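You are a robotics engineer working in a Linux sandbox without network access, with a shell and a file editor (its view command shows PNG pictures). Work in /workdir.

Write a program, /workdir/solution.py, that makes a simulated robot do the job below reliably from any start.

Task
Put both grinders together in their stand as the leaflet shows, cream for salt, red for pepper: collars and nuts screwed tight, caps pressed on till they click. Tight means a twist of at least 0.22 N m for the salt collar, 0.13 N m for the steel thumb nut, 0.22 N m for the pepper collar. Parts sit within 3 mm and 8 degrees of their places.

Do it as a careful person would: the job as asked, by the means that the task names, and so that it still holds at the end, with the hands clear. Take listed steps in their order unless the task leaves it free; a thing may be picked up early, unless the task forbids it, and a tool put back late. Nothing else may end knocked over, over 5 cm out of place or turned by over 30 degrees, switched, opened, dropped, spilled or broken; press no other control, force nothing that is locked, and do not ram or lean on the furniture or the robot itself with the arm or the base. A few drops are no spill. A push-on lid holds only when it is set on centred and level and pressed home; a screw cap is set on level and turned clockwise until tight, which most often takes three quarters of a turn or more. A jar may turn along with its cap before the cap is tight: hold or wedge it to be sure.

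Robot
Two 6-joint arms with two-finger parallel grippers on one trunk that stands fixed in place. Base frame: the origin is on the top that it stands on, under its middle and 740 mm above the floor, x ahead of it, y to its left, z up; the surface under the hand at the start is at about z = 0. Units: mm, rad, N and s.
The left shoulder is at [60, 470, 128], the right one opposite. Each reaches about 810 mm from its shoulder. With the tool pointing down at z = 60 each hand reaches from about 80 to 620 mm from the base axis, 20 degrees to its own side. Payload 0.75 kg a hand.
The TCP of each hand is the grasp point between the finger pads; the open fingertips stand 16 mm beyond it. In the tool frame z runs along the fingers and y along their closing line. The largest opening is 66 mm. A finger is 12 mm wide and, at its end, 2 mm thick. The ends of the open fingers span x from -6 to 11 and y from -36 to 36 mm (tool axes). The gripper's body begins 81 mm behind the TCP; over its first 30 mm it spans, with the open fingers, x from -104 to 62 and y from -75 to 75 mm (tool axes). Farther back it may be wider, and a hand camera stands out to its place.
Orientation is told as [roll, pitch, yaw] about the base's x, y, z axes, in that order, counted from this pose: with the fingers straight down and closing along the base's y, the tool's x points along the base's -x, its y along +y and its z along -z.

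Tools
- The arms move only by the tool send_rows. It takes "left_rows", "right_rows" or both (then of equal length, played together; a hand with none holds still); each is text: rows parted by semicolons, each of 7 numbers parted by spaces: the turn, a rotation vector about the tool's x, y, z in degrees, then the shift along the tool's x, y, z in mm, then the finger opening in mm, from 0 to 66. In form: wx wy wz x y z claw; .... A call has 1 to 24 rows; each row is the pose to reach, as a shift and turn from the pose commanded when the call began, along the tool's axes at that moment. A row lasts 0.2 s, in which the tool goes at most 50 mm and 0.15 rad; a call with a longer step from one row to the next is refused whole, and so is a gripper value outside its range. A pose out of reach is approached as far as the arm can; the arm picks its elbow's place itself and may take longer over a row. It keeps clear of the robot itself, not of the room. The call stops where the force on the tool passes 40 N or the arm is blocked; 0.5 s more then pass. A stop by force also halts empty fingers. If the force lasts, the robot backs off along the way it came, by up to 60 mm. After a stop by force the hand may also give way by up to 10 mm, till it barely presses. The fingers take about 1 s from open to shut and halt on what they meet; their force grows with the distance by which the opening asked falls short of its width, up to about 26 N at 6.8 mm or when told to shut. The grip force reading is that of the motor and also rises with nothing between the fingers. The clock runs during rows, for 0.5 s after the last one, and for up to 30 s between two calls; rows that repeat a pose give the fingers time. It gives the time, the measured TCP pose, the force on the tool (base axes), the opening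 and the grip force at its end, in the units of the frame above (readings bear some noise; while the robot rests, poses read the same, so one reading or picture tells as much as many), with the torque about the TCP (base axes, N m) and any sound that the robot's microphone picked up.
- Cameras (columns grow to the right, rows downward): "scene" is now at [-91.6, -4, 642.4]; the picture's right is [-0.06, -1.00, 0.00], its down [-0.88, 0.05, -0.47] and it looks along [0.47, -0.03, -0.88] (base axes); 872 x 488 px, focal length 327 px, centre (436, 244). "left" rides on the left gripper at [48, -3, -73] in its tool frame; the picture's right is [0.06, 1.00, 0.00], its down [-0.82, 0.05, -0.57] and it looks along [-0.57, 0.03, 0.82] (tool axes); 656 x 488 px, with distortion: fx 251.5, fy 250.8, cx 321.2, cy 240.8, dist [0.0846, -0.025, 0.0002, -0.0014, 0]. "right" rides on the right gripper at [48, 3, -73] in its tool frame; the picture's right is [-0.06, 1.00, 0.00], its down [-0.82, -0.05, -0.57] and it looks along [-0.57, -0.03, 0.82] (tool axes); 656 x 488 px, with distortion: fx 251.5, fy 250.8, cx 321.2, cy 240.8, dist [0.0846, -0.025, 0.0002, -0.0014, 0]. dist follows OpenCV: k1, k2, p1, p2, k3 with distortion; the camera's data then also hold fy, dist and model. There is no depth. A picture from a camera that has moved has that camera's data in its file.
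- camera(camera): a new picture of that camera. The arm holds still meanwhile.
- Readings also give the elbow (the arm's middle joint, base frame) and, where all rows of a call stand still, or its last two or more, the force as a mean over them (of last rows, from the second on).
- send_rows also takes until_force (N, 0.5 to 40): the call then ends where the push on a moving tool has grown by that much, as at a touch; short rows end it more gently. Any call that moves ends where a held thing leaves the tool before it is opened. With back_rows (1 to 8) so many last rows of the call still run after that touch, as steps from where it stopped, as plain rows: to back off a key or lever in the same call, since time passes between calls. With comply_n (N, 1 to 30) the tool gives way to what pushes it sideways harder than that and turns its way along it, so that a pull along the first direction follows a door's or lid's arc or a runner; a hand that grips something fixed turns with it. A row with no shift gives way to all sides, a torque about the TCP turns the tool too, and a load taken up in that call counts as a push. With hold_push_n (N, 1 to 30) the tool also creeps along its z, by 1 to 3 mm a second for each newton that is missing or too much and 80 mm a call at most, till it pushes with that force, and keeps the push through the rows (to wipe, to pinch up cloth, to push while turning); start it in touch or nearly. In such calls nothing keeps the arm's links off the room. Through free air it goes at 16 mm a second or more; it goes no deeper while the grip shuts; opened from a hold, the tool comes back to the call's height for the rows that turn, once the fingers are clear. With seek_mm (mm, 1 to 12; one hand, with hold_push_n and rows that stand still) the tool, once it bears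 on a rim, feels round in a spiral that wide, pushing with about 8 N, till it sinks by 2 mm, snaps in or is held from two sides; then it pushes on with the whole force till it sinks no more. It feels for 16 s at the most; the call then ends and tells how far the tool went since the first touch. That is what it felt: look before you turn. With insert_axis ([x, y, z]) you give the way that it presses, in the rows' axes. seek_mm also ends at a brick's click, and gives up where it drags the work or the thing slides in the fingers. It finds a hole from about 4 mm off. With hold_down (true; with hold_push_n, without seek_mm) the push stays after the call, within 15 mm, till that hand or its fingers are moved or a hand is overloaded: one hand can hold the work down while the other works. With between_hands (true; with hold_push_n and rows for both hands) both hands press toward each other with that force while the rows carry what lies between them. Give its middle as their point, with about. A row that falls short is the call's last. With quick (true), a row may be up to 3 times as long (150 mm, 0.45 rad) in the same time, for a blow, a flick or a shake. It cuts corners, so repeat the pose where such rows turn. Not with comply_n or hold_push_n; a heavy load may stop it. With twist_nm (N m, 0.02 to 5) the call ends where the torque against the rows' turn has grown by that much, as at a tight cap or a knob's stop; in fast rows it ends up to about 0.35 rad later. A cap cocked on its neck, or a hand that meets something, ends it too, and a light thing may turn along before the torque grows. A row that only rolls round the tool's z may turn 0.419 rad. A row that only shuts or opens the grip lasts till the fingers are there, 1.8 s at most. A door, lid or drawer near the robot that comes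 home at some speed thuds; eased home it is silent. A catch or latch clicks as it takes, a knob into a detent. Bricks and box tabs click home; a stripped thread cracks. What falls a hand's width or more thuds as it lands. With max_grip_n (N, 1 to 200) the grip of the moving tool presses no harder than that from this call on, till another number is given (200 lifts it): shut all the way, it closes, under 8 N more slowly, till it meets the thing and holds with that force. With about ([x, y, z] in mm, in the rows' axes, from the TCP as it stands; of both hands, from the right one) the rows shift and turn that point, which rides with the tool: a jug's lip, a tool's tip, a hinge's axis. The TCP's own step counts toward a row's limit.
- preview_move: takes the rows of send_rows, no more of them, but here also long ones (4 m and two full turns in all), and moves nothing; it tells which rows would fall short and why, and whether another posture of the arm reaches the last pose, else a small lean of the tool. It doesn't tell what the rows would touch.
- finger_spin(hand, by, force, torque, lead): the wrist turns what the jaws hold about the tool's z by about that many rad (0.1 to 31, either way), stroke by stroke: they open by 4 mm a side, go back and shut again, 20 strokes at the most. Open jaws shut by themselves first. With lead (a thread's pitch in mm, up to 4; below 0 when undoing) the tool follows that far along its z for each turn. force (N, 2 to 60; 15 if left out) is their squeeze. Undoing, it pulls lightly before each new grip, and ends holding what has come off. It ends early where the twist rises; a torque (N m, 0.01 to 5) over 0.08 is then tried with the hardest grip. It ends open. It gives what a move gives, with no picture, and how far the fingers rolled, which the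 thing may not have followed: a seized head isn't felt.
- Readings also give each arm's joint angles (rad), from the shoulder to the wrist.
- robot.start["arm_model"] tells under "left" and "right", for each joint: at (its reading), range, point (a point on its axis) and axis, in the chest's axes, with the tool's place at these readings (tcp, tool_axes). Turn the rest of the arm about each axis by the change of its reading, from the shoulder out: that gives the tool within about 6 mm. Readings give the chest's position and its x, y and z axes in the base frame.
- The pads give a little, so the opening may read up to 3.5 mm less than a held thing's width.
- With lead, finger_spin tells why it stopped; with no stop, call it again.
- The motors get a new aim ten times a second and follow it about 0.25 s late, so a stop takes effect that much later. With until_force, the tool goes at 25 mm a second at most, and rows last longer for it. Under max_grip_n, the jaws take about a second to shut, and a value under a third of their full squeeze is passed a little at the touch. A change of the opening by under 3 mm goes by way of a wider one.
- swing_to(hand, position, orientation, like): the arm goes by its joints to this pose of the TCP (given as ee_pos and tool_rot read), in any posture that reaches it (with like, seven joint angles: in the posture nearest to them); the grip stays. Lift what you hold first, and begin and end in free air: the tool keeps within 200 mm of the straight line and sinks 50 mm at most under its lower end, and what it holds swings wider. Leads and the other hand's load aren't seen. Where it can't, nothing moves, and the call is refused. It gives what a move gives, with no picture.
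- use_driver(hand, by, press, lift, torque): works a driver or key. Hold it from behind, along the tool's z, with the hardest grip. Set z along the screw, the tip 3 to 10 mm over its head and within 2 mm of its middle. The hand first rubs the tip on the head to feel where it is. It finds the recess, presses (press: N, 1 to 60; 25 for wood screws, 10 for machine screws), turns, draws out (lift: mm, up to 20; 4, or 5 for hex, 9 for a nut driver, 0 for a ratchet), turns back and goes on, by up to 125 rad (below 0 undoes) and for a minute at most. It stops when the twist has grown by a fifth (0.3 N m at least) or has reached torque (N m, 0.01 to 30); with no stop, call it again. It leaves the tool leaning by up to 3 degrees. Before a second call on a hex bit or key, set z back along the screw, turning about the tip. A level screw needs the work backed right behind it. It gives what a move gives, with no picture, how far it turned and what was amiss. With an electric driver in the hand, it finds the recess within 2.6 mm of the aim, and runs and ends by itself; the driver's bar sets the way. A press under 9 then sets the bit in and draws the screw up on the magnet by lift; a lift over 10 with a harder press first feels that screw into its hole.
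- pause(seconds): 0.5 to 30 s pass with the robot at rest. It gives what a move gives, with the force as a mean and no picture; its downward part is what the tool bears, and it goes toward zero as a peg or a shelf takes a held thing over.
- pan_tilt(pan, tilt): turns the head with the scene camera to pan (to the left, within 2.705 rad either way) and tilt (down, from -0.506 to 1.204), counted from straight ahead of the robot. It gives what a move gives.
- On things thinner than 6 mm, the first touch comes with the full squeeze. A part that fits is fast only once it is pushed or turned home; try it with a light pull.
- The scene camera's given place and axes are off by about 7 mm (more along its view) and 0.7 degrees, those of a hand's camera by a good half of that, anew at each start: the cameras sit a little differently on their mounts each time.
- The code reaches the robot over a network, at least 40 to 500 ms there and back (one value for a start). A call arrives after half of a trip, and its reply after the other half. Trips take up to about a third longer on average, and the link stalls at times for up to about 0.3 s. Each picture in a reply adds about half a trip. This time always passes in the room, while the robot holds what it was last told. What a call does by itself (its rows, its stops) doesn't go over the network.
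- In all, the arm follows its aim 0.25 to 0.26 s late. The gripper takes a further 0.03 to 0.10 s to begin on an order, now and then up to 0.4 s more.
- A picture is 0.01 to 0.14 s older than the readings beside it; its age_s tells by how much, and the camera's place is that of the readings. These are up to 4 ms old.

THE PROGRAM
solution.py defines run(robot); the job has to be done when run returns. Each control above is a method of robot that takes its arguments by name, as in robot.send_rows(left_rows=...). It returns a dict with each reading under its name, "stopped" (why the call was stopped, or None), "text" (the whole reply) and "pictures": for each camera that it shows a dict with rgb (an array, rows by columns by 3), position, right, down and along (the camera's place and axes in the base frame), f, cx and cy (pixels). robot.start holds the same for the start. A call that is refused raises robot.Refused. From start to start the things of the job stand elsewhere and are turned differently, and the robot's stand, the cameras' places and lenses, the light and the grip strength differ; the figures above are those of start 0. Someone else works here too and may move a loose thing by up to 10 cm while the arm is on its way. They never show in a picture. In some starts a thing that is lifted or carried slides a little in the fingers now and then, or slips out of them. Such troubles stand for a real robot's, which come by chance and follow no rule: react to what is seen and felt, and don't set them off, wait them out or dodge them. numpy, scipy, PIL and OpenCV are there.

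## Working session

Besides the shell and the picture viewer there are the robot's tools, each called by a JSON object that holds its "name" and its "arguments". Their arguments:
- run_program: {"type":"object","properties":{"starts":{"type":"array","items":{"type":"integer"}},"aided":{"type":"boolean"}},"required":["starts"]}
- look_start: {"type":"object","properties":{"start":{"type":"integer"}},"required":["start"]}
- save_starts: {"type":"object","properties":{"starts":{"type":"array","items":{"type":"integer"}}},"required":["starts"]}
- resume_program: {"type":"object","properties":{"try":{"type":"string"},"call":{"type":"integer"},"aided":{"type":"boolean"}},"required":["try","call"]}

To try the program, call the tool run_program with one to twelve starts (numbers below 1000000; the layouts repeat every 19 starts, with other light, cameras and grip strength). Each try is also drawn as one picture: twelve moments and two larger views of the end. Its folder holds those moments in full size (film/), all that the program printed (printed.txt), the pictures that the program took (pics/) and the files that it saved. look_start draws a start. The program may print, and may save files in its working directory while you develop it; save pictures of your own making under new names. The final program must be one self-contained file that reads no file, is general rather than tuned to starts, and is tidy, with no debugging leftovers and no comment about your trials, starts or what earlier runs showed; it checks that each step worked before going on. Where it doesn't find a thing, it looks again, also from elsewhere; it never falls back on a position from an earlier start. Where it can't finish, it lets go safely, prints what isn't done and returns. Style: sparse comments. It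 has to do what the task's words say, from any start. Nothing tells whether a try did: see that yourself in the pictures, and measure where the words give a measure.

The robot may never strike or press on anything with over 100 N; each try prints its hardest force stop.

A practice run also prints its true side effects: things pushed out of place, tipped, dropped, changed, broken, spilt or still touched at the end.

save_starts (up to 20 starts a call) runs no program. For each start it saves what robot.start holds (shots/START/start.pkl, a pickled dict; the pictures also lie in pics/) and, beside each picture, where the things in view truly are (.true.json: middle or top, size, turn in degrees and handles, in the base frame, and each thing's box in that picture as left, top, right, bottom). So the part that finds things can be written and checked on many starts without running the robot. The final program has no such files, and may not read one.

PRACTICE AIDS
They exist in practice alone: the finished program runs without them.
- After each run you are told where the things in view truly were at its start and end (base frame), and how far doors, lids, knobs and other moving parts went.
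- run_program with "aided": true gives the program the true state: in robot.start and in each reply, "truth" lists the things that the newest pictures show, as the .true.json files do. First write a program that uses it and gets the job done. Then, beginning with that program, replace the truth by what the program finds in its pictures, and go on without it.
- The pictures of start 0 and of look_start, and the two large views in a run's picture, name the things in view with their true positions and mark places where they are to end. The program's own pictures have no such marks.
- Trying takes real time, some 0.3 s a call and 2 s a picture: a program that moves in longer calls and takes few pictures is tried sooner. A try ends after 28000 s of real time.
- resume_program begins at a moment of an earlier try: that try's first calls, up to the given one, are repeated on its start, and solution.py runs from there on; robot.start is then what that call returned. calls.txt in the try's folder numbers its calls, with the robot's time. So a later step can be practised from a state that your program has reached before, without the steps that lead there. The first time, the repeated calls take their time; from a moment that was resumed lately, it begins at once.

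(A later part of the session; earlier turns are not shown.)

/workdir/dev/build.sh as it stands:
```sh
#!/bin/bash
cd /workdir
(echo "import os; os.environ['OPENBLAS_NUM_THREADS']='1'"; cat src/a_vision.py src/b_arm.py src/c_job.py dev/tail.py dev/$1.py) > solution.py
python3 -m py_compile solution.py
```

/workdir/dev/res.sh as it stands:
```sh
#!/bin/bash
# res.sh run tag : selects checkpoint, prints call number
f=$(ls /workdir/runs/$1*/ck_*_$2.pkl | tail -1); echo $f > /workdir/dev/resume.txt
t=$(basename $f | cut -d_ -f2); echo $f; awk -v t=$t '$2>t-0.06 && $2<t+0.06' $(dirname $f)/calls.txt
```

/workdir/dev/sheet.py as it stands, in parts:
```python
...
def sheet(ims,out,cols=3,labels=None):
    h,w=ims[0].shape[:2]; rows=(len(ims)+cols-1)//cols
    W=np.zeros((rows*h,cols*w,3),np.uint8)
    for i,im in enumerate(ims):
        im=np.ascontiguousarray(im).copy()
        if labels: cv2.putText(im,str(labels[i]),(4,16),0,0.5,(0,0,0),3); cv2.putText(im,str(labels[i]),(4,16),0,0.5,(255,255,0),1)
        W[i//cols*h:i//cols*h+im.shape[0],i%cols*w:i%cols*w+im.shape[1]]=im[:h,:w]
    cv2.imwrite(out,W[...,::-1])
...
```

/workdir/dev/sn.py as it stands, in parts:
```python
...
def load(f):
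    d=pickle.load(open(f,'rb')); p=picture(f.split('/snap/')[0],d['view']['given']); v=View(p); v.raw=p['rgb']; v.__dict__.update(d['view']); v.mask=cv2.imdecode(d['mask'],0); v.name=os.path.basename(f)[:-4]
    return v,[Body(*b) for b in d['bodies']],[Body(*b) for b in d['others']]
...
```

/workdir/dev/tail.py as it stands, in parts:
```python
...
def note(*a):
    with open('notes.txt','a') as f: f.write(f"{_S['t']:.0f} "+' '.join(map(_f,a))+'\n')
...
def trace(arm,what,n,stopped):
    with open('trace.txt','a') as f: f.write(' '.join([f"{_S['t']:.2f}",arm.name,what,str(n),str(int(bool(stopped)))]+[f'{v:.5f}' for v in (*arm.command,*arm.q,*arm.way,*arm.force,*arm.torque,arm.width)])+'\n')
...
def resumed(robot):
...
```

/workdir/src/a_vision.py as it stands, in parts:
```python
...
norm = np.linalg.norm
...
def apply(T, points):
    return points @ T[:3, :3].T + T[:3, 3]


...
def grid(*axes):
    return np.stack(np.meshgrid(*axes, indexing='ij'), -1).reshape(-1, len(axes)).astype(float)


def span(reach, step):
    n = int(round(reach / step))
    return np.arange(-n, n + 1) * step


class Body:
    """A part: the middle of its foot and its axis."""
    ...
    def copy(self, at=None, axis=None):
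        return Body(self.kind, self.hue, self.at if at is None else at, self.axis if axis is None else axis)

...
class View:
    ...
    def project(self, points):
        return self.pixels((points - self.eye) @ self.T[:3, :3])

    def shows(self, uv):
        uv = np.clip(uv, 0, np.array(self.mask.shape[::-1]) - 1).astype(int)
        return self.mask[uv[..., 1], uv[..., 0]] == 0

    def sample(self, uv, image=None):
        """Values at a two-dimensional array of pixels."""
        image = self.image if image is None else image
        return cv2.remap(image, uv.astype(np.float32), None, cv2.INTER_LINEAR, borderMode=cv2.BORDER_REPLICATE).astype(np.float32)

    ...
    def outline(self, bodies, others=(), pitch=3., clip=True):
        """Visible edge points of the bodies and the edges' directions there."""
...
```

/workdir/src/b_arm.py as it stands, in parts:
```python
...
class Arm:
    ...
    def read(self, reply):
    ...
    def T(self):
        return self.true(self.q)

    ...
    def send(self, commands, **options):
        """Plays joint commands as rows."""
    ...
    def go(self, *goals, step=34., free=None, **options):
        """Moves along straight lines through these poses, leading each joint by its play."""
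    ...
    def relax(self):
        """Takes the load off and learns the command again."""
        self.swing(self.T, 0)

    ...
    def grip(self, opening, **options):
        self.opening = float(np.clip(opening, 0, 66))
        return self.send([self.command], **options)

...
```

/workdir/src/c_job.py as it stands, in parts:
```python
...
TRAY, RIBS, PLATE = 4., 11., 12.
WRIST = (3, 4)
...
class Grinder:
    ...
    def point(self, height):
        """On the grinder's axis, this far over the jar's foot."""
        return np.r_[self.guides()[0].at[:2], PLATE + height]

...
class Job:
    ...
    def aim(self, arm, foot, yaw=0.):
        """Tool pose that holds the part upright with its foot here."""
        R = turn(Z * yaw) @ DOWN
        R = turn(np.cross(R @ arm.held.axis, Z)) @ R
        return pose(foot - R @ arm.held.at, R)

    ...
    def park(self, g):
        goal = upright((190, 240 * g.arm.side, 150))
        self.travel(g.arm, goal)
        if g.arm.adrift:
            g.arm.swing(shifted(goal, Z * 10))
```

```bash
cd /workdir && cat > dev/tr.py <<'E'
import sys,numpy as np
np.set_printoptions(precision=1,suppress=True,linewidth=200,floatmode='fixed',formatter={'float':lambda x:f'{x:6.1f}'})
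run,a,b=sys.argv[1],float(sys.argv[2]),float(sys.argv[3]); last={}
for l in open(f'runs/{run}/trace.txt'):
    w=l.split(); t=float(w[0]); v=np.array(w[5:],float); c,q,way=v[:6],v[6:12],v[12:18]
    if w[1] in last and a<=t<=b:
        c0,q0=last[w[1]]; print(f'{t:6.1f}',w[1][0],w[3].rjust(2),'dc',(c-c0)[:5]*1e3,'dq',(q-q0)[:5]*1e3,'lag',(q-c)[:5]*1e3,''.join('+' if x>0 else '-' for x in way),f'{v[20]:.1f}')
    last[w[1]]=c,q
E
python3 dev/tr.py 014_start5 298 350;python3 dev/tr.py 014_start5 370 382; python3 dev/tr.py 014_start5 404 416
```

```text
 299.1 l 14 dc [-357.3  277.0 -1001.7   -5.6  707.7] dq [-358.2  281.2 -988.6   -7.4  698.6] lag [   1.8    6.6   15.9   -1.3   -6.8] -+--+- -0.9
 300.7 l  2 dc [  -0.7    0.0   44.4    8.4  -38.2] dq [   0.0    2.3   34.3    2.2  -34.0] lag [   2.5    8.9    5.8   -7.6   -2.6] -+++-- 1.7
 301.7 l  1 dc [   0.0    0.0   24.0    5.1  -23.0] dq [  -2.7   -0.1   17.2    7.2  -17.1] lag [  -0.1    8.8   -1.0   -5.5    3.4] -+++-- 1.5
 303.1 l  1 dc [   0.0    0.0    0.0    5.2   12.8] dq [   0.3    0.7    8.0    8.0   -0.9] lag [   0.1    9.5    7.0   -2.7  -10.3] -++++- 0.9
 304.1 l  1 dc [   0.0    0.0    0.0   -8.9  -16.4] dq [   0.0    1.5   -1.2   -4.5   -2.8] lag [   0.1   11.0    5.7    1.7    3.3] -++--- 0.6
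 305.1 l  1 dc [   0.0    0.0   20.0    0.0  -23.5] dq [  -1.4   -0.4   10.9   -0.2  -20.1] lag [  -1.2   10.7   -3.4    1.5    6.7] -++--- 1.4
 306.1 l  1 dc [   0.0    0.0   17.3    5.9  -15.4] dq [   0.0   -5.2   13.8    0.8  -17.7] lag [  -1.2    5.5   -7.0   -3.7    4.4] -+++-- 10.3
 307.0 l  1 dc [   0.0    8.8    1.4    2.9    8.7] dq [  -2.3   -2.4    5.0    3.5   -3.6] lag [  -3.5   -5.8   -3.4   -3.0   -7.8] -++++- 14.1
 308.9 l  3 dc [   0.0    1.5  -64.5    5.4   55.7] dq [   1.1   10.0  -35.1    4.9   49.7] lag [  -2.4    2.7   26.0   -3.5  -13.8] -+-++- -0.3
 310.0 l  1 dc [   0.0    0.0    0.9   -8.1  -15.7] dq [   0.0    4.8  -13.9   -2.0   -1.2] lag [  -2.3    7.6   11.2    2.6    0.7] -+---- 0.5
 311.5 l  1 dc [   0.0    0.0    0.0    3.7   19.6] dq [  -0.6   -0.1   -0.1   -0.5   14.7] lag [  -2.9    7.5   11.1   -1.6   -4.2] -+-++- -1.3
 312.8 l  3 dc [   0.0    0.0   33.7    1.3  -37.9] dq [   1.0    1.3   20.9   -0.1  -28.5] lag [  -1.9    8.8   -1.7   -3.1    5.2] -+++-- 1.0
 313.8 l  1 dc [  -3.2    0.0   15.0    6.1  -13.2] dq [  -1.3   -6.8   12.1    3.7  -16.8] lag [  -0.1    2.0   -4.5   -5.5    1.7] -+++-- 12.2
 314.8 l  1 dc [   0.0    5.5    8.8   -9.0   -6.5] dq [   1.3   -1.5    2.7   -2.6   -3.0] lag [   1.2   -5.0  -10.6    1.0    5.1] -++--- 13.5
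 316.7 l  3 dc [  -6.7    0.0  -62.6   16.3   53.5] dq [  -2.9   11.5  -39.6   10.0   42.6] lag [   5.1    6.5   12.4   -5.3   -5.7] -+-++- -1.1
 317.6 l  1 dc [  -3.8  -25.2   17.8    4.3  -12.4] dq [  -7.1    0.9    1.5    5.1   -1.8] lag [   1.8   32.6   -3.9   -4.5    4.9] --++-- 0.1
 319.0 l  1 dc [   0.0    0.0    0.0    5.6   19.7] dq [   0.2   -1.7    1.8    5.1   16.3] lag [   2.0   30.9   -2.1   -5.0    1.5] --+++- -0.4
 320.2 l  1 dc [   0.0    0.0    0.0    0.0   -8.8] dq [   0.2    1.1   -2.2    4.8   -0.5] lag [   2.2   32.0   -4.3   -0.2    9.9] --++-- -0.2
 321.1 l  1 dc [   0.0    0.0    0.0   -7.4   -5.2] dq [   0.2   -1.3    3.0   -5.8  -13.1] lag [   2.4   30.7   -1.3    1.4    2.0] --+--- -0.2
 322.1 l  1 dc [   0.0    0.0    0.0    0.0    8.3] dq [  -0.2   -1.0    2.1    0.3    7.5] lag [   2.2   29.6    0.8    1.7    1.1] --+-+- -0.9
 323.1 l  1 dc [   0.0    0.0   21.7    0.0  -31.5] dq [   0.2    0.0   15.9   -1.0  -22.5] lag [   2.4   29.7   -5.0    0.7   10.1] --+--- 1.3
 324.1 l  1 dc [   0.0    0.0   12.6    2.7  -18.3] dq [   0.3   -5.0   10.7    0.2  -19.3] lag [   2.7   24.7   -6.9   -1.7    9.1] --++-- 4.9
 325.1 l  1 dc [   0.0    0.0   14.3    0.0  -16.9] dq [  -0.2   -4.2    6.6    0.3  -12.8] lag [   2.5   20.5  -14.6   -1.4   13.2] --++-- 7.7
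 326.9 l  3 dc [   0.0   21.3  -77.1    1.1   73.0] dq [  -0.1    7.0  -47.3    3.0   53.8] lag [   2.4    6.2   15.2    0.4   -6.0] -+-++- -0.6
 327.9 l  1 dc [   0.0    0.0   25.6   -2.9  -21.1] dq [  -0.5   -1.0   13.0   -1.3  -14.5] lag [   1.9    5.1    2.6    2.0    0.6] -++--- -0.1
 329.5 l  1 dc [   0.0    0.0    0.0    3.9   18.6] dq [  -0.1    1.9    4.9    1.9   15.9] lag [   1.8    7.1    7.5   -0.0   -2.1] -++++- -0.7
 330.5 l  1 dc [   0.0    0.0    0.0   -3.1  -15.2] dq [  -0.7    0.9    1.0   -0.3  -16.8] lag [   1.2    8.0    8.5    2.7   -3.7] -++--- 0.6
 331.4 l  1 dc [   0.0    0.0    0.0    4.4    2.9] dq [   1.1   -0.2    1.0   -0.6    4.3] lag [   2.3    7.8    9.5   -2.3   -2.4] -++++- -0.2
 332.4 l  1 dc [  -4.2    0.0   17.7    7.8  -24.5] dq [  -3.7   -0.0   14.5    9.8  -21.7] lag [   2.8    7.8    6.3   -0.3    0.4] -+++-- 8.5
 333.4 l  1 dc [   0.0    0.0   12.9   -5.3  -11.3] dq [  -0.6   -2.0    3.1    0.6   -6.1] lag [   2.2    5.8   -3.6    5.5    5.6] -++--- 10.2
 334.4 l  1 dc [   0.0    5.2    9.2   -2.1   -6.7] dq [   1.5  -10.9   17.4   -1.3  -18.5] lag [   3.6  -10.3    4.5    6.4   -6.2] -++--- 13.2
 336.2 l  3 dc [  -3.6    1.2  -63.8   11.6   60.3] dq [  -5.9   11.3  -43.0    2.7   54.6] lag [   1.4   -0.2   25.4   -2.4  -11.9] -+-++- 0.0
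 337.2 l  1 dc [   0.0    0.0   23.9    5.6  -17.9] dq [   0.5    3.3    4.9    1.2   -5.6] lag [   1.9    3.1    6.4   -6.8    0.4] -+++-- 1.6
 338.6 l  1 dc [   0.0    0.0    0.0    5.0    5.7] dq [  -1.3    0.7    1.6    9.1   -1.2] lag [   0.6    3.7    8.0   -2.7   -6.5] -++++- 0.6
 339.6 l  1 dc [   0.0    0.0    0.0   -8.0   -8.4] dq [   0.3    2.9   -0.5   -2.9   -0.2] lag [   0.9    6.6    7.5    2.4    1.7] -++--- -0.9
 340.6 l  1 dc [   0.0    0.0   11.1   -1.0  -13.7] dq [  -0.1    1.0    0.7   -0.6   -6.2] lag [   0.8    7.6   -2.9    2.8    9.2] -++--- 1.0
 341.6 l  1 dc [   0.0    0.0   16.9    0.0  -14.7] dq [   0.5   -1.3    8.3    0.1  -13.3] lag [   1.3    6.4  -11.5    2.9   10.6] -++--- 12.1
 342.6 l  1 dc [   0.0    0.0    8.7   -1.3  -10.2] dq [  -0.0   -5.9    9.2    0.4  -10.6] lag [   1.2    0.5  -11.0    4.6   10.2] -++--- 14.3
 344.6 l  3 dc [   0.0    5.7  -71.9    0.0   71.0] dq [   0.4   11.2  -43.1   -1.1   53.7] lag [   1.6    6.0   17.9    3.5   -7.1] -+--+- -1.4
 345.6 l  1 dc [   0.0    0.0   16.4    5.3  -10.7] dq [  -0.7    1.5    2.0    1.5   -1.9] lag [   0.9    7.5    3.4   -0.3    1.7] -+++-- -0.9
 347.0 l  1 dc [   0.0    0.0    0.0    0.0   10.4] dq [   0.4   -0.2    6.0   -0.7    5.6] lag [   1.4    7.3    9.4   -1.0   -3.2] -++++- 0.2
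 348.0 l  1 dc [   0.0    0.0    0.0    0.0  -13.6] dq [  -0.6   -0.4    0.7    1.7  -11.4] lag [   0.8    6.8   10.2    0.7   -0.9] -+++-- 0.3
 348.9 l  1 dc [  -3.7    0.0   18.5    7.2  -20.3] dq [  -2.6    2.6    4.0    4.5  -13.6] lag [   1.9    9.5   -4.3   -2.0    5.8] -+++-- 1.0
 349.9 l  1 dc [   0.0    0.0   16.5    0.3  -12.8] dq [   0.3   -0.1    9.2    1.0  -11.9] lag [   2.1    9.3  -11.6   -1.3    6.7] -+++-- 11.5
 371.8 l  3 dc [  89.6  155.6 -190.3    4.1   37.7] dq [  89.6  159.9 -203.5    0.9   44.5] lag [  -1.5    7.0    6.1   -2.9    2.1] ++++-+ -0.1
 373.1 l  3 dc [   0.0    0.0   27.8    0.0  -31.8] dq [  -0.1    3.3   16.9    0.2  -27.5] lag [  -1.6   10.3   -4.8   -2.7    6.5] ++++-+ 0.1
 374.6 l  1 dc [   0.0    0.0    0.0    2.8   21.8] dq [  -2.2    0.1    4.7    5.5    7.4] lag [  -3.9   10.3   -0.1   -0.0   -7.9] ++++++ 0.0
 375.6 l  1 dc [   0.0    0.0    0.0    0.7  -12.9] dq [  -0.9    1.4   -1.1    0.9   -3.1] lag [  -4.8   11.7   -1.2    0.2    1.9] ++++-+ 0.7
 376.6 l  1 dc [   0.0    0.0   22.9    1.7  -27.4] dq [   1.7   -1.5   18.1   -0.1  -22.7] lag [  -3.1   10.2   -6.0   -1.7    6.6] ++++-+ 1.5
 377.6 l  1 dc [   0.0    4.3    6.6   -5.7  -11.1] dq [   0.7    2.5   10.8   -0.4  -12.4] lag [  -2.4    8.4   -1.9    3.6    5.3] +++--+ 1.0
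 378.6 l  1 dc [  -7.3    0.0   17.5    8.5  -19.1] dq [  -3.6   -0.8   24.6    4.9  -26.3] lag [   1.2    7.6    5.3    0.0   -1.8] -+++-+ 1.4
 380.0 l  3 dc [   0.0   11.7   24.0    0.0  -30.1] dq [  -0.8    5.9   30.1    0.8  -36.1] lag [   0.4    1.8   11.3    0.8   -7.8] -+++-- 0.0
 381.4 l  3 dc [   0.0   14.4   27.9    1.1  -37.5] dq [  -0.3   16.0   23.2   -0.3  -29.8] lag [   0.1    3.4    6.6   -0.6   -0.1] -+++-- 1.2
 404.3 l 14 dc [-220.8  383.9 -1137.7    0.3  736.8] dq [-217.0  378.6 -1109.9    2.1  725.2] lag [   3.6   -3.1   33.1    0.1  -14.8] -+-++- -1.1
 406.0 l  2 dc [  -5.6    8.7   41.7    4.2  -36.8] dq [  -5.6   20.1    5.1    2.6  -17.3] lag [   3.6    8.2   -3.4   -1.6    4.7] -+++-- 0.2
 407.0 l  1 dc [   0.0  -22.4   28.9    0.0  -29.9] dq [  -2.5   -1.1   28.4    1.8  -26.7] lag [   1.1   29.5   -4.0    0.2    7.8] --++-- 0.2
 408.4 l  1 dc [   0.0    0.0    0.0    3.9   21.0] dq [  -1.1    1.4    8.5    4.5    8.3] lag [  -0.0   30.9    4.5    0.8   -4.9] --+++- 0.1
 409.4 l  1 dc [   0.0    0.0    0.0    0.5  -17.0] dq [   0.6   -1.5    2.0   -0.0   -9.9] lag [   0.6   29.4    6.5    0.3    2.2] --++-- 0.0
 410.3 l  1 dc [   0.0    0.0    0.0    0.0   -6.6] dq [  -0.2   -1.1    1.0    0.6   -1.8] lag [   0.3   28.3    7.5    0.9    7.0] --++-- -0.6
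 411.4 l  1 dc [   0.0    0.0    0.0   -2.2   -4.5] dq [  -1.1    0.6   -2.3    1.2   -8.4] lag [  -0.7   28.8    5.2    4.4    3.1] --+--- 0.3
 412.4 l  1 dc [   5.1    0.0   14.2   -6.5  -11.0] dq [   2.9   -0.3   15.0  -10.9  -17.2] lag [  -2.9   28.5    6.0   -0.0   -3.1] +-+--- 1.6
 413.7 l  3 dc [   0.0    0.0   41.4    5.7  -43.3] dq [   1.2   -4.5   39.7    3.9  -41.4] lag [  -1.7   24.1    4.2   -1.8   -1.2] +-++-- 1.5
 415.1 l  3 dc [   0.0   32.1   31.7   -5.3  -38.7] dq [  -0.5   15.1   32.3   -1.4  -37.9] lag [  -2.3    7.1    4.8    2.2   -0.4] +++--+ 0.7
```

```bash
cd /workdir && cat > dev/x5.py <<'E'
def run(robot):
    robot,job=resumed(robot)
    rng=np.random.default_rng(1)
    for g in job.grinders:
        arm=g.arm; arm.relax(); arm.opening=20; arm.grip(20)
        arm.held=Body('spring','grey',(2.5,0,19),-Z); arm.span=0
        for trial in range(8):
            target=np.r_[rng.uniform(140,230),arm.side*rng.uniform(20,90),PLATE+124.5]
            foot=lambda: apply(arm.T,arm.held.at)-target
            arm.go(job.aim(arm,target+[20,55*arm.side,25]))
            arm.go(job.aim(arm,target+Z*20),job.aim(arm,target+Z*12))
            arm.go(job.aim(arm,target+Z*6))
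            out=[foot()]
            if trial%2:
                for k in range(3): arm.read(robot.pause(seconds=.7)); out.append(foot())
            else:
                for k in range(3): arm.send([arm.command]); out.append(foot())
            note(arm.name,'hover',*out)
            out=[]
            for k in range(5):
                if norm(foot()[:2])<.5: break
                arm.go(job.aim(arm,target+Z*foot()[2]),free=WRIST); out.append(foot())
            note('   nudges',*out); out=[]
            for h in (-3,-6,5,-3,5,-3):
                arm.go(job.aim(arm,target+Z*h),free=(1,)); out.append(foot())
            note('   j2',*out)
        arm.held=None; job.park(g)
E
dev/build.sh x5; dev/res.sh 008_start5 survey
```

```text
/workdir/runs/008_start5/ck_73.1_survey.pkl
35 73.1 s send_rows
```

{"name": "resume_program", "arguments": {"try": "runs/008_start5", "call": 35}}

```text
start 5: the program ran to its end; ended at 350 s after 232 calls; force stops 0; side effects: none; picture: runs/015_start5/film.png
truly, at the start (base frame, mm): grinder stand middle [192.0, -17.0, 15.0], turned -95.0 degrees; rock salt jar middle [241.0, 309.0, 43.0], turned -93.0 degrees; jar seal middle [146.0, 314.0, 13.0], turned -93.0 degrees; ring burr middle [122.0, 158.0, 11.0], turned -93.0 degrees; cone burr middle [86.0, 200.0, 11.0], turned -93.0 degrees; salt twist head middle [232.0, 153.0, 21.0], turned -93.0 degrees; nylon washer middle [52.0, 242.0, 13.0], turned -93.0 degrees; peppercorn jar middle [243.0, -355.0, 43.0], turned -94.0 degrees; jar seal middle [148.0, -348.0, 13.0], turned -94.0 degrees; ring burr middle [144.0, -190.0, 11.0], turned -94.0 degrees; cone burr middle [103.0, -227.0, 11.0], turned -94.0 degrees; pepper twist head middle [254.0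, -199.0, 21.0], turned -94.0 degrees; nylon washer middle [64.0, -264.0, 13.0], turned -94.0 degrees; salt collar middle [236.0, 231.0, 34.0], turned -93.0 degrees; steel thumb nut middle [56.0, 319.0, 10.0], turned -93.0 degrees; salt dust cap middle [151.0, 236.0, 15.0], turned -93.0 degrees
truly, at the end (base frame, mm): grinder stand middle [192.0, -17.0, 15.0], turned -95.0 degrees; rock salt jar middle [241.0, 309.0, 43.0], turned -93.0 degrees; jar seal middle [146.0, 314.0, 13.0], turned -93.0 degrees; ring burr middle [122.0, 158.0, 11.0], turned -93.0 degrees; cone burr middle [86.0, 200.0, 11.0], turned -93.0 degrees; salt twist head middle [232.0, 153.0, 21.0], turned -93.0 degrees; nylon washer middle [52.0, 242.0, 13.0], turned -93.0 degrees; peppercorn jar middle [243.0, -355.0, 43.0], turned -94.0 degrees; jar seal middle [148.0, -348.0, 13.0], turned -94.0 degrees; ring burr middle [144.0, -190.0, 11.0], turned -94.0 degrees; cone burr middle [103.0, -227.0, 11.0], turned -94.0 degrees; pepper twist head middle [254.0, -199.0, 21.0], turned -94.0 degrees; nylon washer middle [64.0, -264.0, 13.0], turned -94.0 degrees; salt collar middle [236.0, 231.0, 34.0], turned -93.0 degrees; steel thumb nut middle [56.0, 319.0, 10.0], turned -93.0 degrees; salt dust cap middle [151.0, 236.0, 15.0], turned -93.0 degrees
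```

```bash
cd /workdir && grep -v "  go" runs/015_start5/notes.txt | cut -c1-170
```

```text
83 left hover [-0.1 -0.1  6.9] [-0.0 -0.0  6.6] [0.1 0.0 5.9] [0.1 0.1 5.7]
83    nudges
90    j2 [-0.3  0.4 -3.8] [-0.2  0.1 -4.0] [0.7 1.6 3.6] [ 0.7  0.9 -1.2] [0.5 2.4 1.7] [ 1.3  0.8 -0.1]
98 left hover [ 0.1 -1.6  7.8] [ 0.1 -1.3  7.0] [ 0.1 -1.2  6.8] [ 0.1 -1.2  6.6]
103    nudges [0.9 0.7 5.4] [0.1 0.8 5.1] [0.1 0.7 5.0] [0.1 0.6 5.0] [-1.1 -1.6  5.1]
110    j2 [-0.8 -1.7 -0.6] [-1.0 -1.6 -6.9] [-1.0 -0.3  2.0] [-0.8 -1.0 -2.2] [-0.3 -1.1  1.0] [-0.5 -1.2 -4.4]
117 left hover [0.3 0.3 6.6] [0.3 0.3 6.4] [0.3 0.2 6.3] [0.3 0.2 6.2]
117    nudges
124    j2 [ 0.7 -0.6 -2.4] [ 2.0 -0.4 -5.5] [1.7 0.5 3.5] [ 1.1 -0.9 -2.9] [ 1.1 -1.5  1.4] [ 0.9 -2.7 -1.4]
132 left hover [-0.6  0.3  5.8] [-0.6  0.4  5.4] [-0.5  0.5  5.0] [-0.5  0.6  4.7]
135    nudges [-0.1  0.8  3.6] [-0.2  0.7  3.0] [ 0.3 -0.1  3.5]
142    j2 [ 1.1 -1.4 -0.6] [ 0.7 -0.1 -6.3] [ 1.1 -0.4  2.4] [ 1.8 -1.2  0.7] [ 2.5 -1.0  3.0] [ 2.3 -0.7 -2.3]
149 left hover [0.5 0.6 4.8] [0.5 0.7 4.5] [0.5 0.6 4.2] [0.4 0.7 4.0]
152    nudges [0.4 0.7 3.8] [-0.6  0.0  3.4] [-0.3  0.2  3.1]
158    j2 [ 0.9 -0.3 -1.6] [ 0.6 -0.6 -5.9] [0.1 0.5 2.5] [ 0.8 -0.5  0.3] [ 1.1 -0.9  3.4] [ 1.2 -1.5 -3.6]
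167 left hover [ 0.3 -0.2  6.3] [ 0.4 -0.1  6.0] [ 0.5 -0.2  5.7] [ 0.5 -0.1  5.4]
167    nudges
174    j2 [ 1.2 -0.5 -2.7] [ 1.2 -0.6 -6.7] [ 1.3 -0.1  2.1] [ 0.9  0.2 -3.1] [1.6 0.4 1.7] [ 1.0 -0.1  0.1]
182 left hover [-0.6 -0.9  6.6] [-0.6 -0.8  6.3] [-0.5 -0.7  5.9] [-0.5 -0.7  5.7]
186    nudges [-1.2  0.7  5.3] [-0.7  0.7  5.1] [0.6 0.1 3.9] [-0.0  0.0  3.2]
192    j2 [-0.6 -0.3  0.1] [-1.0  0.3 -6.9] [-1.1  0.8  1.4] [-1.2  0.6 -2.6] [-0.5  0.5  2.3] [-0.9  0.8 -2.3]
200 left hover [-0.4 -1.6  6.9] [ 0.2 -1.5  6.5] [ 0.3 -1.7  6.5] [ 0.4 -1.6  6.3]
201    nudges [-0.1 -0.4  4.6]
208    j2 [ 0.5  0.8 -1.5] [-0.3  1.8 -6.2] [0.5 1.4 1.9] [ 1.0  0.4 -1.6] [1.7 0.6 2.7] [ 0.8  1.3 -0.9]
221 right hover [-0.7  1.1  5.9] [-0.6  1.0  5.7] [-0.6  1.0  5.5] [-0.4  1.0  5.3]
223    nudges [1.9 0.5 4.7] [0.4 0.1 3.7]
229    j2 [ 0.1  0.2 -3.0] [ 0.0 -0.4 -6.5] [-0.8 -0.9  3.4] [-0.5 -0.8 -1.1] [-0.6 -0.6  4.9] [-0.3 -0.6 -0.3]
238 right hover [1.1 0.2 5.8] [1.1 0.2 5.6] [1.1 0.2 5.4] [1.1 0.3 5.0]
239    nudges [-0.2  0.2  5.0]
245    j2 [-0.3  0.2 -3.0] [-0.3  0.3 -3.2] [-1.0 -1.1  0.9] [-1.0 -0.6 -2.6] [-0.8 -0.8  2.6] [-0.4  0.0 -1.1]
253 right hover [1.3 2.2 6.1] [1.4 2.1 5.2] [1.4 2.0 5.0] [1.4 2.0 4.8]
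258    nudges [0.6 0.5 3.5] [-1.6 -1.9  1.9] [-0.9 -0.3  1.7] [-0.5 -0.4  1.7] [ 1.9 -0.8  1.7]
264    j2 [2.3 0.9 0.4] [ 2.4  0.7 -7.4] [2.3 0.7 0.4] [ 2.6  0.8 -1.5] [2.1 0.3 2.8] [ 2.2  0.1 -0.2]
273 right hover [0.4 0.4 6.8] [0.4 0.2 6.3] [ 0.4 -0.0  6.2] [ 0.3 -0.1  5.8]
273    nudges
280    j2 [-0.7 -0.5 -1.5] [-1.1 -0.6 -6.4] [-1.5 -0.7  2.7] [-1.5 -0.6 -1.8] [-1.6 -0.9  3.7] [-0.5 -0.8 -1.6]
287 right hover [1.4 2.4 8.7] [1.4 2.3 8.3] [1.2 2.0 7.9] [1.2 1.9 7.7]
291    nudges [-0.8 -1.0  6.1] [-0.6 -1.1  5.3] [-0.6 -1.1  5.1] [ 0.0 -0.1  4.9]
298    j2 [ 0.5  0.4 -1.0] [ 0.7  0.6 -6.9] [-1.0  0.4  2.2] [-0.7  0.4 -4.7] [-0.3  1.6  1.5] [ 0.4  1.4 -2.9]
306 right hover [0.5 0.9 7.4] [0.5 0.8 6.9] [0.3 0.8 6.4] [0.3 0.7 6.0]
311    nudges [ 0.1 -0.8  5.9] [ 0.1 -0.7  5.4] [ 0.0 -0.5  4.4] [ 0.0 -0.5  4.3] [-0.1 -0.5  4.2]
318    j2 [-1.4  0.9  1.3] [-1.2  0.8 -7.3] [-1.6 -0.0  0.5] [-1.5  0.2 -3.5] [-1.5  0.2  1.4] [-1.4  0.6 -2.3]
325 right hover [0.2 0.5 6.4] [0.2 0.4 6.2] [0.2 0.4 6.1] [0.2 0.4 6.0]
325    nudges
332    j2 [ 0.5  1.0 -5.4] [ 0.6  1.2 -5.7] [0.7 1.2 1.3] [ 0.8  1.3 -4.2] [0.9 1.4 1.4] [ 1.2  1.5 -4.4]
340 right hover [-0.5  0.8  6.1] [-0.3  0.9  5.8] [-0.2  1.1  5.8] [-0.1  1.3  5.7]
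341    nudges [ 0.4 -0.1  5.0]
347    j2 [ 1.1 -0.5 -0.3] [ 1.5 -0.4 -6.9] [ 0.9 -1.0 -1.4] [ 0.9 -1.1 -0.5] [ 1.2 -0.7  3.8] [ 1.6 -0.3 -3.9]
```

```bash
cd /workdir && cat > dev/sp.py <<'E'
import sys; sys.path.insert(0,'/workdir/dev')
from sn import *
kind=sys.argv[1]; T=[];N=[]
for run in ('008_start5','008_start9','008_start2','008_start12','007_start17'):
    for f in sorted(glob.glob(f'runs/{run}/snap/*survey*')):
        v,B,O=load(f)
        for b in B:
            if b.kind==kind and norm(b.at-v.eye)<260 and v.shows(v.project(b.at)):
                b=Body(b.kind,b.hue,b.at,b.axis); uv=v.project(b.point(5)); w=60*150/norm(b.at-v.eye); s=200/w
                M=np.array([[-s,0,100+s*uv[0]],[0,-s,100+s*uv[1]]]); im=cv2.warpAffine(v.raw,M,(200,200),flags=cv2.INTER_CUBIC)
                for u in v.project(v.outline([b],pitch=3)[0]): cv2.circle(im,tuple((M@[*u,1]).round().astype(int)),1,(0,255,0),-1)
                T.append(im); N.append(run[9:]+f' {norm(b.at-v.eye):.0f}')
sheet(T[:32],'pics/a.png',8,N); print(len(T))
E
python3 dev/sp.py spring; cp pics/a.png pics/b.png; python3 dev/sp.py nut
```

```text
20
10
```

View /workdir/pics/b.png

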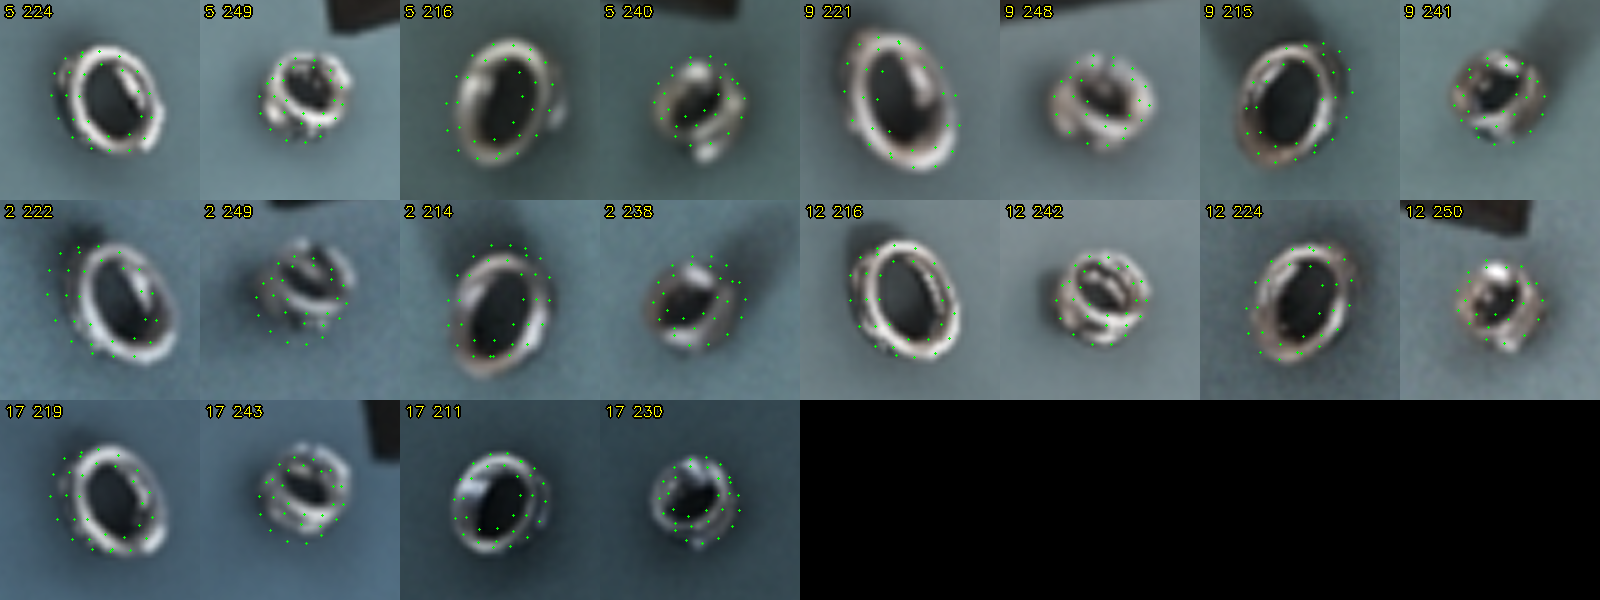

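View /workdir/pics/a.png

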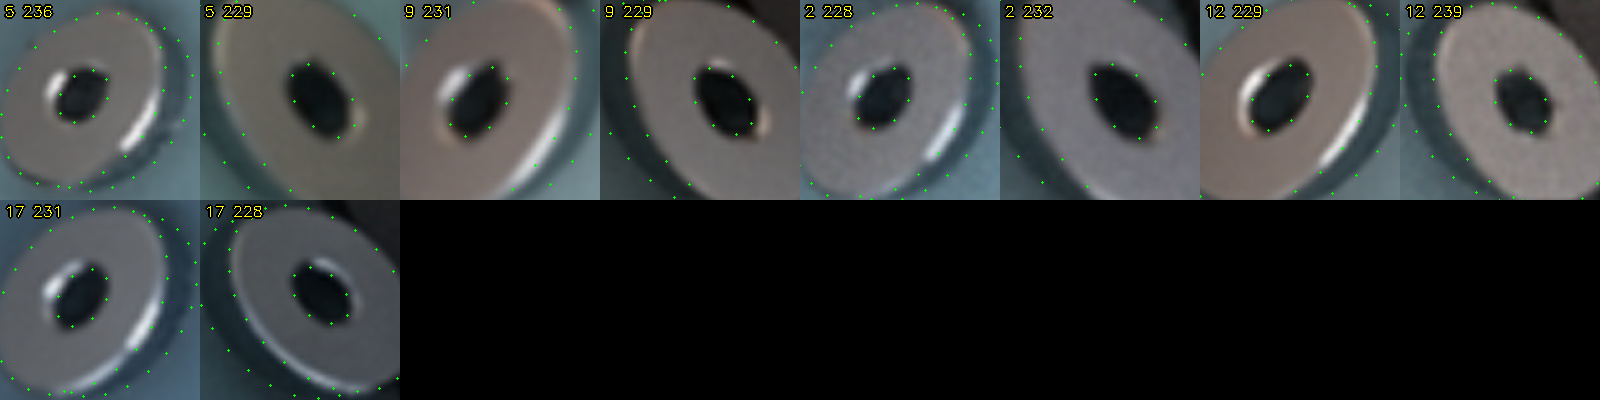

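```bash
cd /workdir && cat > dev/sp2.py <<'E'
import sys; sys.path.insert(0,'/workdir/dev')
from sn import *
def rim(v,b,grow):
    spokes=b.spokes(np.arange(32)*np.pi/16); ray=v.eye-b.at; ray/=norm(ray)
    base=b.point(.7)+np.outer((spokes@ray<0)*(b.height-1.4),b.axis)+(b.radius-.9)*spokes
    out=spokes-np.outer(spokes@ray,ray); 
    tang=np.cross(b.axis,spokes); out=np.cross(tang,ray); out*=(np.sign((out*spokes).sum(1))/norm(out,axis=1))[:,None]
    return base+out*grow
def busy(v,b,shifts,mode):
    px=norm(v.eye-b.at)/v.focal[0]
    if mode==0:
        soft=v.image.astype(np.float32); E=np.sqrt((cv2.Sobel(soft,-1,1,0)**2+cv2.Sobel(soft,-1,0,1)**2).sum(2))/8; E=E/(E+6*v.grain)
        s=[]
        for g in (.3,.7+2.5*px):
            uv=v.project(rim(v,b,g)+shifts[:,None]); s.append(v.sample(uv,E))
        ok=v.shows(uv)
        return ((s[0]-s[1])*ok).sum(1)/(ok.sum(1)+2)
    if mode==1:
        c=[v.sample(v.project(rim(v,b,g)+shifts[:,None]))+10 for g in (0,.7+1.2*px,.7+3*px)]
        ok=v.shows(v.project(rim(v,b,.7)+shifts[:,None]))
        d=lambda a,b:(lambda x:x/(x+.15))(norm(np.log(a/b),axis=2))
        return ((d(c[0],c[2])-d(c[1],c[2]))*ok).sum(1)/(ok.sum(1)+2)
    if mode==2:
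        c=[np.log(v.sample(v.project(rim(v,b,g)+shifts[:,None]))+10) for g in (0,.7+1.2*px,.7+3*px)]
        c=[x-x.mean(2,keepdims=True) for x in c]
        ok=v.shows(v.project(rim(v,b,.7)+shifts[:,None]))
        d=lambda a,b:(lambda x:x/(x+.1))(norm(a-b,axis=2))
        return ((d(c[0],c[2])-d(c[1],c[2]))*ok).sum(1)/(ok.sum(1)+2)
T=[];N=[]
F=sorted(glob.glob('runs/014_start5/snap/*spring*'))[:9]+[f for run in ('008_start5','008_start2','007_start17') for f in sorted(glob.glob(f'runs/{run}/snap/*survey*'))]
for f in F:
    v,B,O=load(f)
    for b in B:
        if b.kind=='spring' and norm(b.at-v.eye)<260 and v.shows(v.project(b.at)):
            uv=v.project(b.point(5)); w=50*150/norm(b.at-v.eye); s=260/w
            M=np.array([[-s,0,130+s*uv[0]],[0,-s,130+s*uv[1]]]); im=cv2.warpAffine(v.raw,M,(260,260),flags=cv2.INTER_CUBIC); out=[]
            S=grid(span(5,.25),span(5,.25),[0])
            for mode,col in enumerate(((0,255,0),(255,0,0),(255,255,0))):
                sc=busy(v,b,S,mode); k=sc.argmax(); out.append(f'{S[k][:2]} {sc[k]:.2f}')
                for u in v.project(rim(v,b,.7)+S[k]): cv2.circle(im,tuple((M@[*u,1]).round().astype(int)),1,col,-1)
            print(v.name,b.at,*out); T.append(im); N.append(v.name[9:])
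sheet(T[:24],'pics/a.png',6,N); print(len(T))
E
python3 dev/sp2.py
```

```text
0289.7_07_l_over_spring [ 46.36 160.23   4.  ] [3.75 0.  ] 0.36 [3.75 0.  ] 0.38 [4. 1.] 0.29
0295.0_08_l_grip_spring [ 50.32 163.01   3.95] [0.5 0.5] 0.38 [ 0.5  -0.25] 0.44 [0.5  0.25] 0.28
0299.1_09_l_far_spring [210.7   30.73 161.81] [-0.25 -0.5 ] 0.27 [-3.75  4.5 ] 0.27 [0.   0.25] 0.34
0301.7_10_l_near_spring [209.79  31.27 144.49] [-0.5  0.5] 0.32 [0.25 0.25] 0.31 [0.5  0.75] 0.27
0307.0_11_l_blocked_spring [209.97  30.77 136.93] [-0.5   0.25] 0.27 [-3.5 -0.5] 0.34 [-0.5  0.5] 0.27
0310.0_12_l_near_spring [209.64  28.86 144.36] [-0.25  0.25] 0.30 [0. 1.] 0.32 [ 0.   -0.25] 0.30
0314.8_13_l_blocked_spring [208.86  29.85 136.93] [ 0.  -0.5] 0.31 [0.   0.25] 0.37 [-0.25 -0.25] 0.34
0317.6_14_l_near_spring [210.24  29.86 142.58] [-0.5  0.5] 0.31 [-0.5  -0.25] 0.32 [-4.75  1.25] 0.28
0325.1_15_l_blocked_spring [209.31  29.01 137.12] [-0.25  0.25] 0.33 [-0.25 -0.5 ] 0.36 [-0.25  0.  ] 0.34
0052.9_02_l_survey [ 48.29 159.88   4.  ] [-0.25 -2.  ] 0.45 [ 0.25 -2.  ] 0.43 [ 0.75 -1.75] 0.34
0052.9_03_l_survey [ 48.29 159.88   4.  ] [-0.5 -3. ] 0.35 [-0.75 -2.75] 0.33 [ 0.75 -1.25] 0.27
0052.9_09_r_survey [  73.53 -185.48    4.  ] [-0.5 -0.5] 0.41 [ 0.  -0.5] 0.36 [ 0.75 -0.5 ] 0.32
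0052.9_10_r_survey [  73.53 -185.48    4.  ] [-0.5  -1.25] 0.37 [-0.5  -0.75] 0.31 [-0.5  -0.25] 0.27
0056.9_02_l_survey [ 68.88 161.54   4.  ] [-0.5 -3.5] 0.40 [ 0.  -3.5] 0.38 [ 0.25 -2.75] 0.35
0056.9_03_l_survey [ 68.88 161.54   4.  ] [-1.75 -3.75] 0.29 [-1.  -3.5] 0.31 [ 1.  -2.5] 0.26
0056.9_09_r_survey [  71.28 -194.72    4.  ] [-2.  0.] 0.30 [-1.5  0.5] 0.27 [-1.   -0.25] 0.34
0056.9_10_r_survey [  71.28 -194.72    4.  ] [-2.   -0.25] 0.27 [-2.25  1.25] 0.27 [-1.5 -0.5] 0.34
0045.8_02_l_survey [ 64.37 160.8    4.  ] [-0.25 -2.75] 0.43 [ 0.25 -2.25] 0.43 [-0.5  -1.75] 0.35
0045.8_03_l_survey [ 64.37 160.8    4.  ] [-1.25 -2.5 ] 0.35 [-0.75 -2.75] 0.42 [-0.75 -3.  ] 0.28
0045.8_09_r_survey [  67.24 -200.15    4.  ] [0.  0.5] 0.40 [0.   0.25] 0.41 [-0.25  0.75] 0.33
0045.8_10_r_survey [  67.24 -200.15    4.  ] [-1.   0.5] 0.41 [-1.    0.75] 0.41 [-0.25  0.  ] 0.31
21
```

View /workdir/pics/a.png

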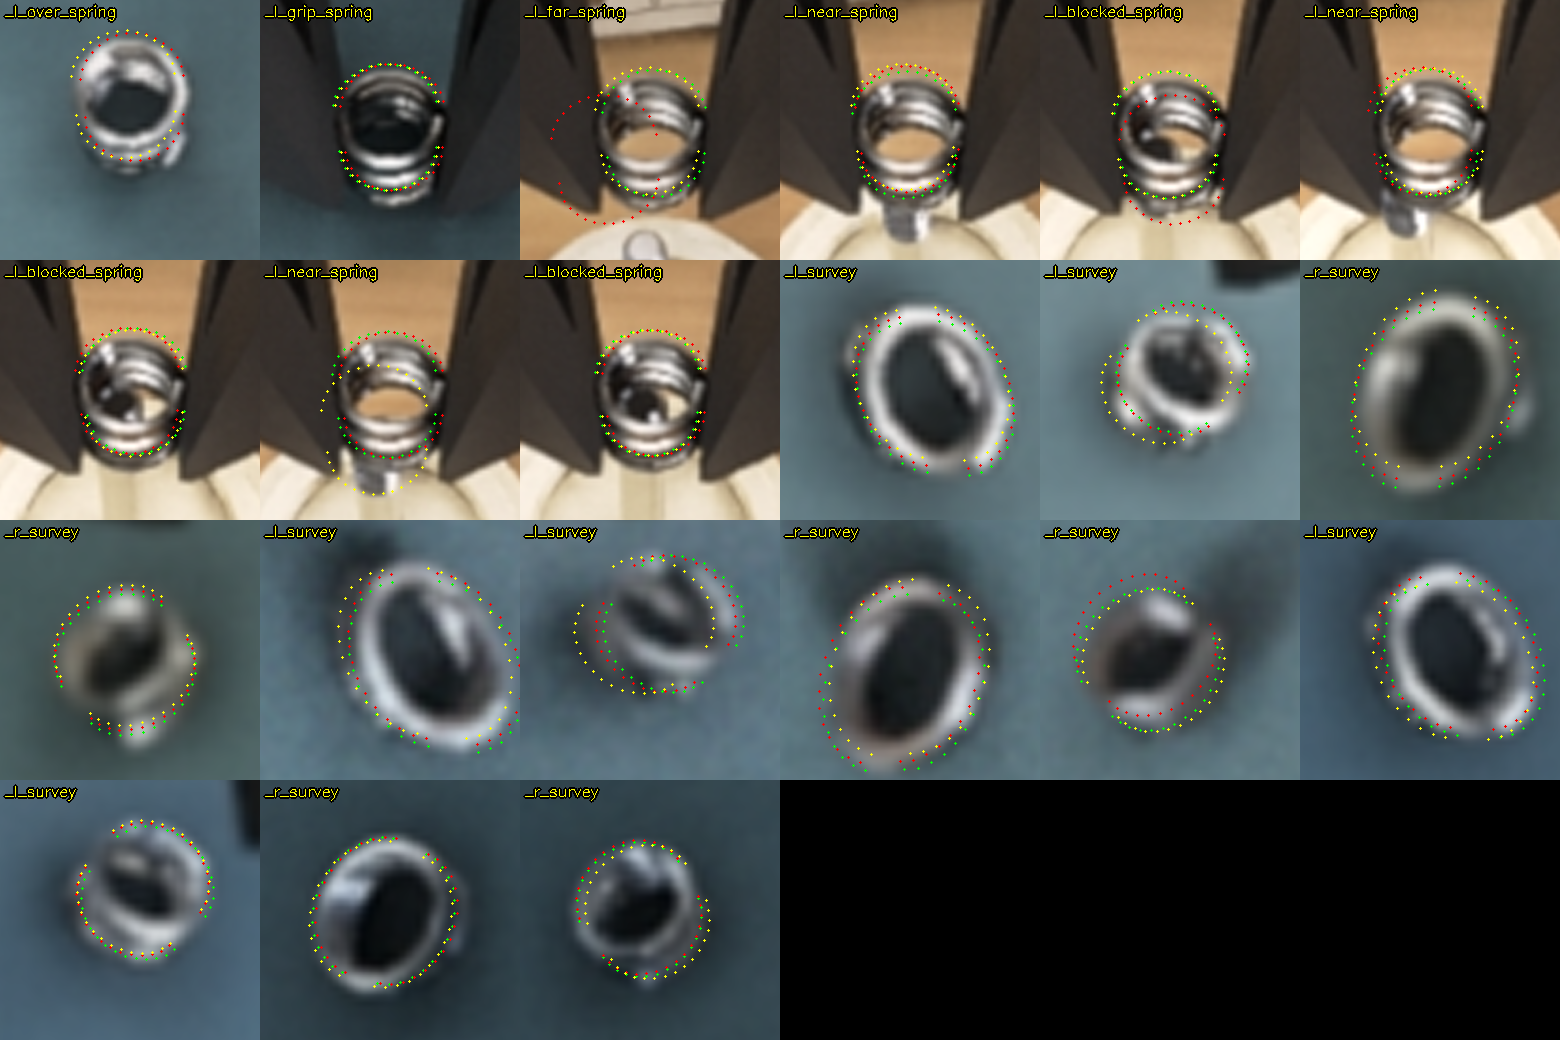

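```bash
cd /workdir && cat > dev/sp3.py <<'E'
import sys; sys.path.insert(0,'/workdir/dev')
from sn import *
F=sorted(glob.glob('runs/014_start5/snap/*spring*'))
v,B,O=load(F[2]); full=v.raw.copy(); T=[]
for f in (F[0],F[1],F[2]):
    v,B,O=load(f); b=B[0]; uv=v.project(b.point(5)); w=45*100/norm(b.at-v.eye)+8; s=488/w
    M=np.array([[-s,0,244+s*uv[0]],[0,-s,244+s*uv[1]]]); T.append((255*(cv2.warpAffine(v.raw,M,(488,488),flags=cv2.INTER_LANCZOS4)/255)**.7).astype(np.uint8))
cv2.imwrite('pics/a.png',np.vstack([np.hstack(T),np.hstack([full,load(F[0])[0].raw,np.zeros((488,488*3-1312,3),np.uint8)])])[...,::-1])
E
python3 dev/sp3.py
```

```text
(no output)
```

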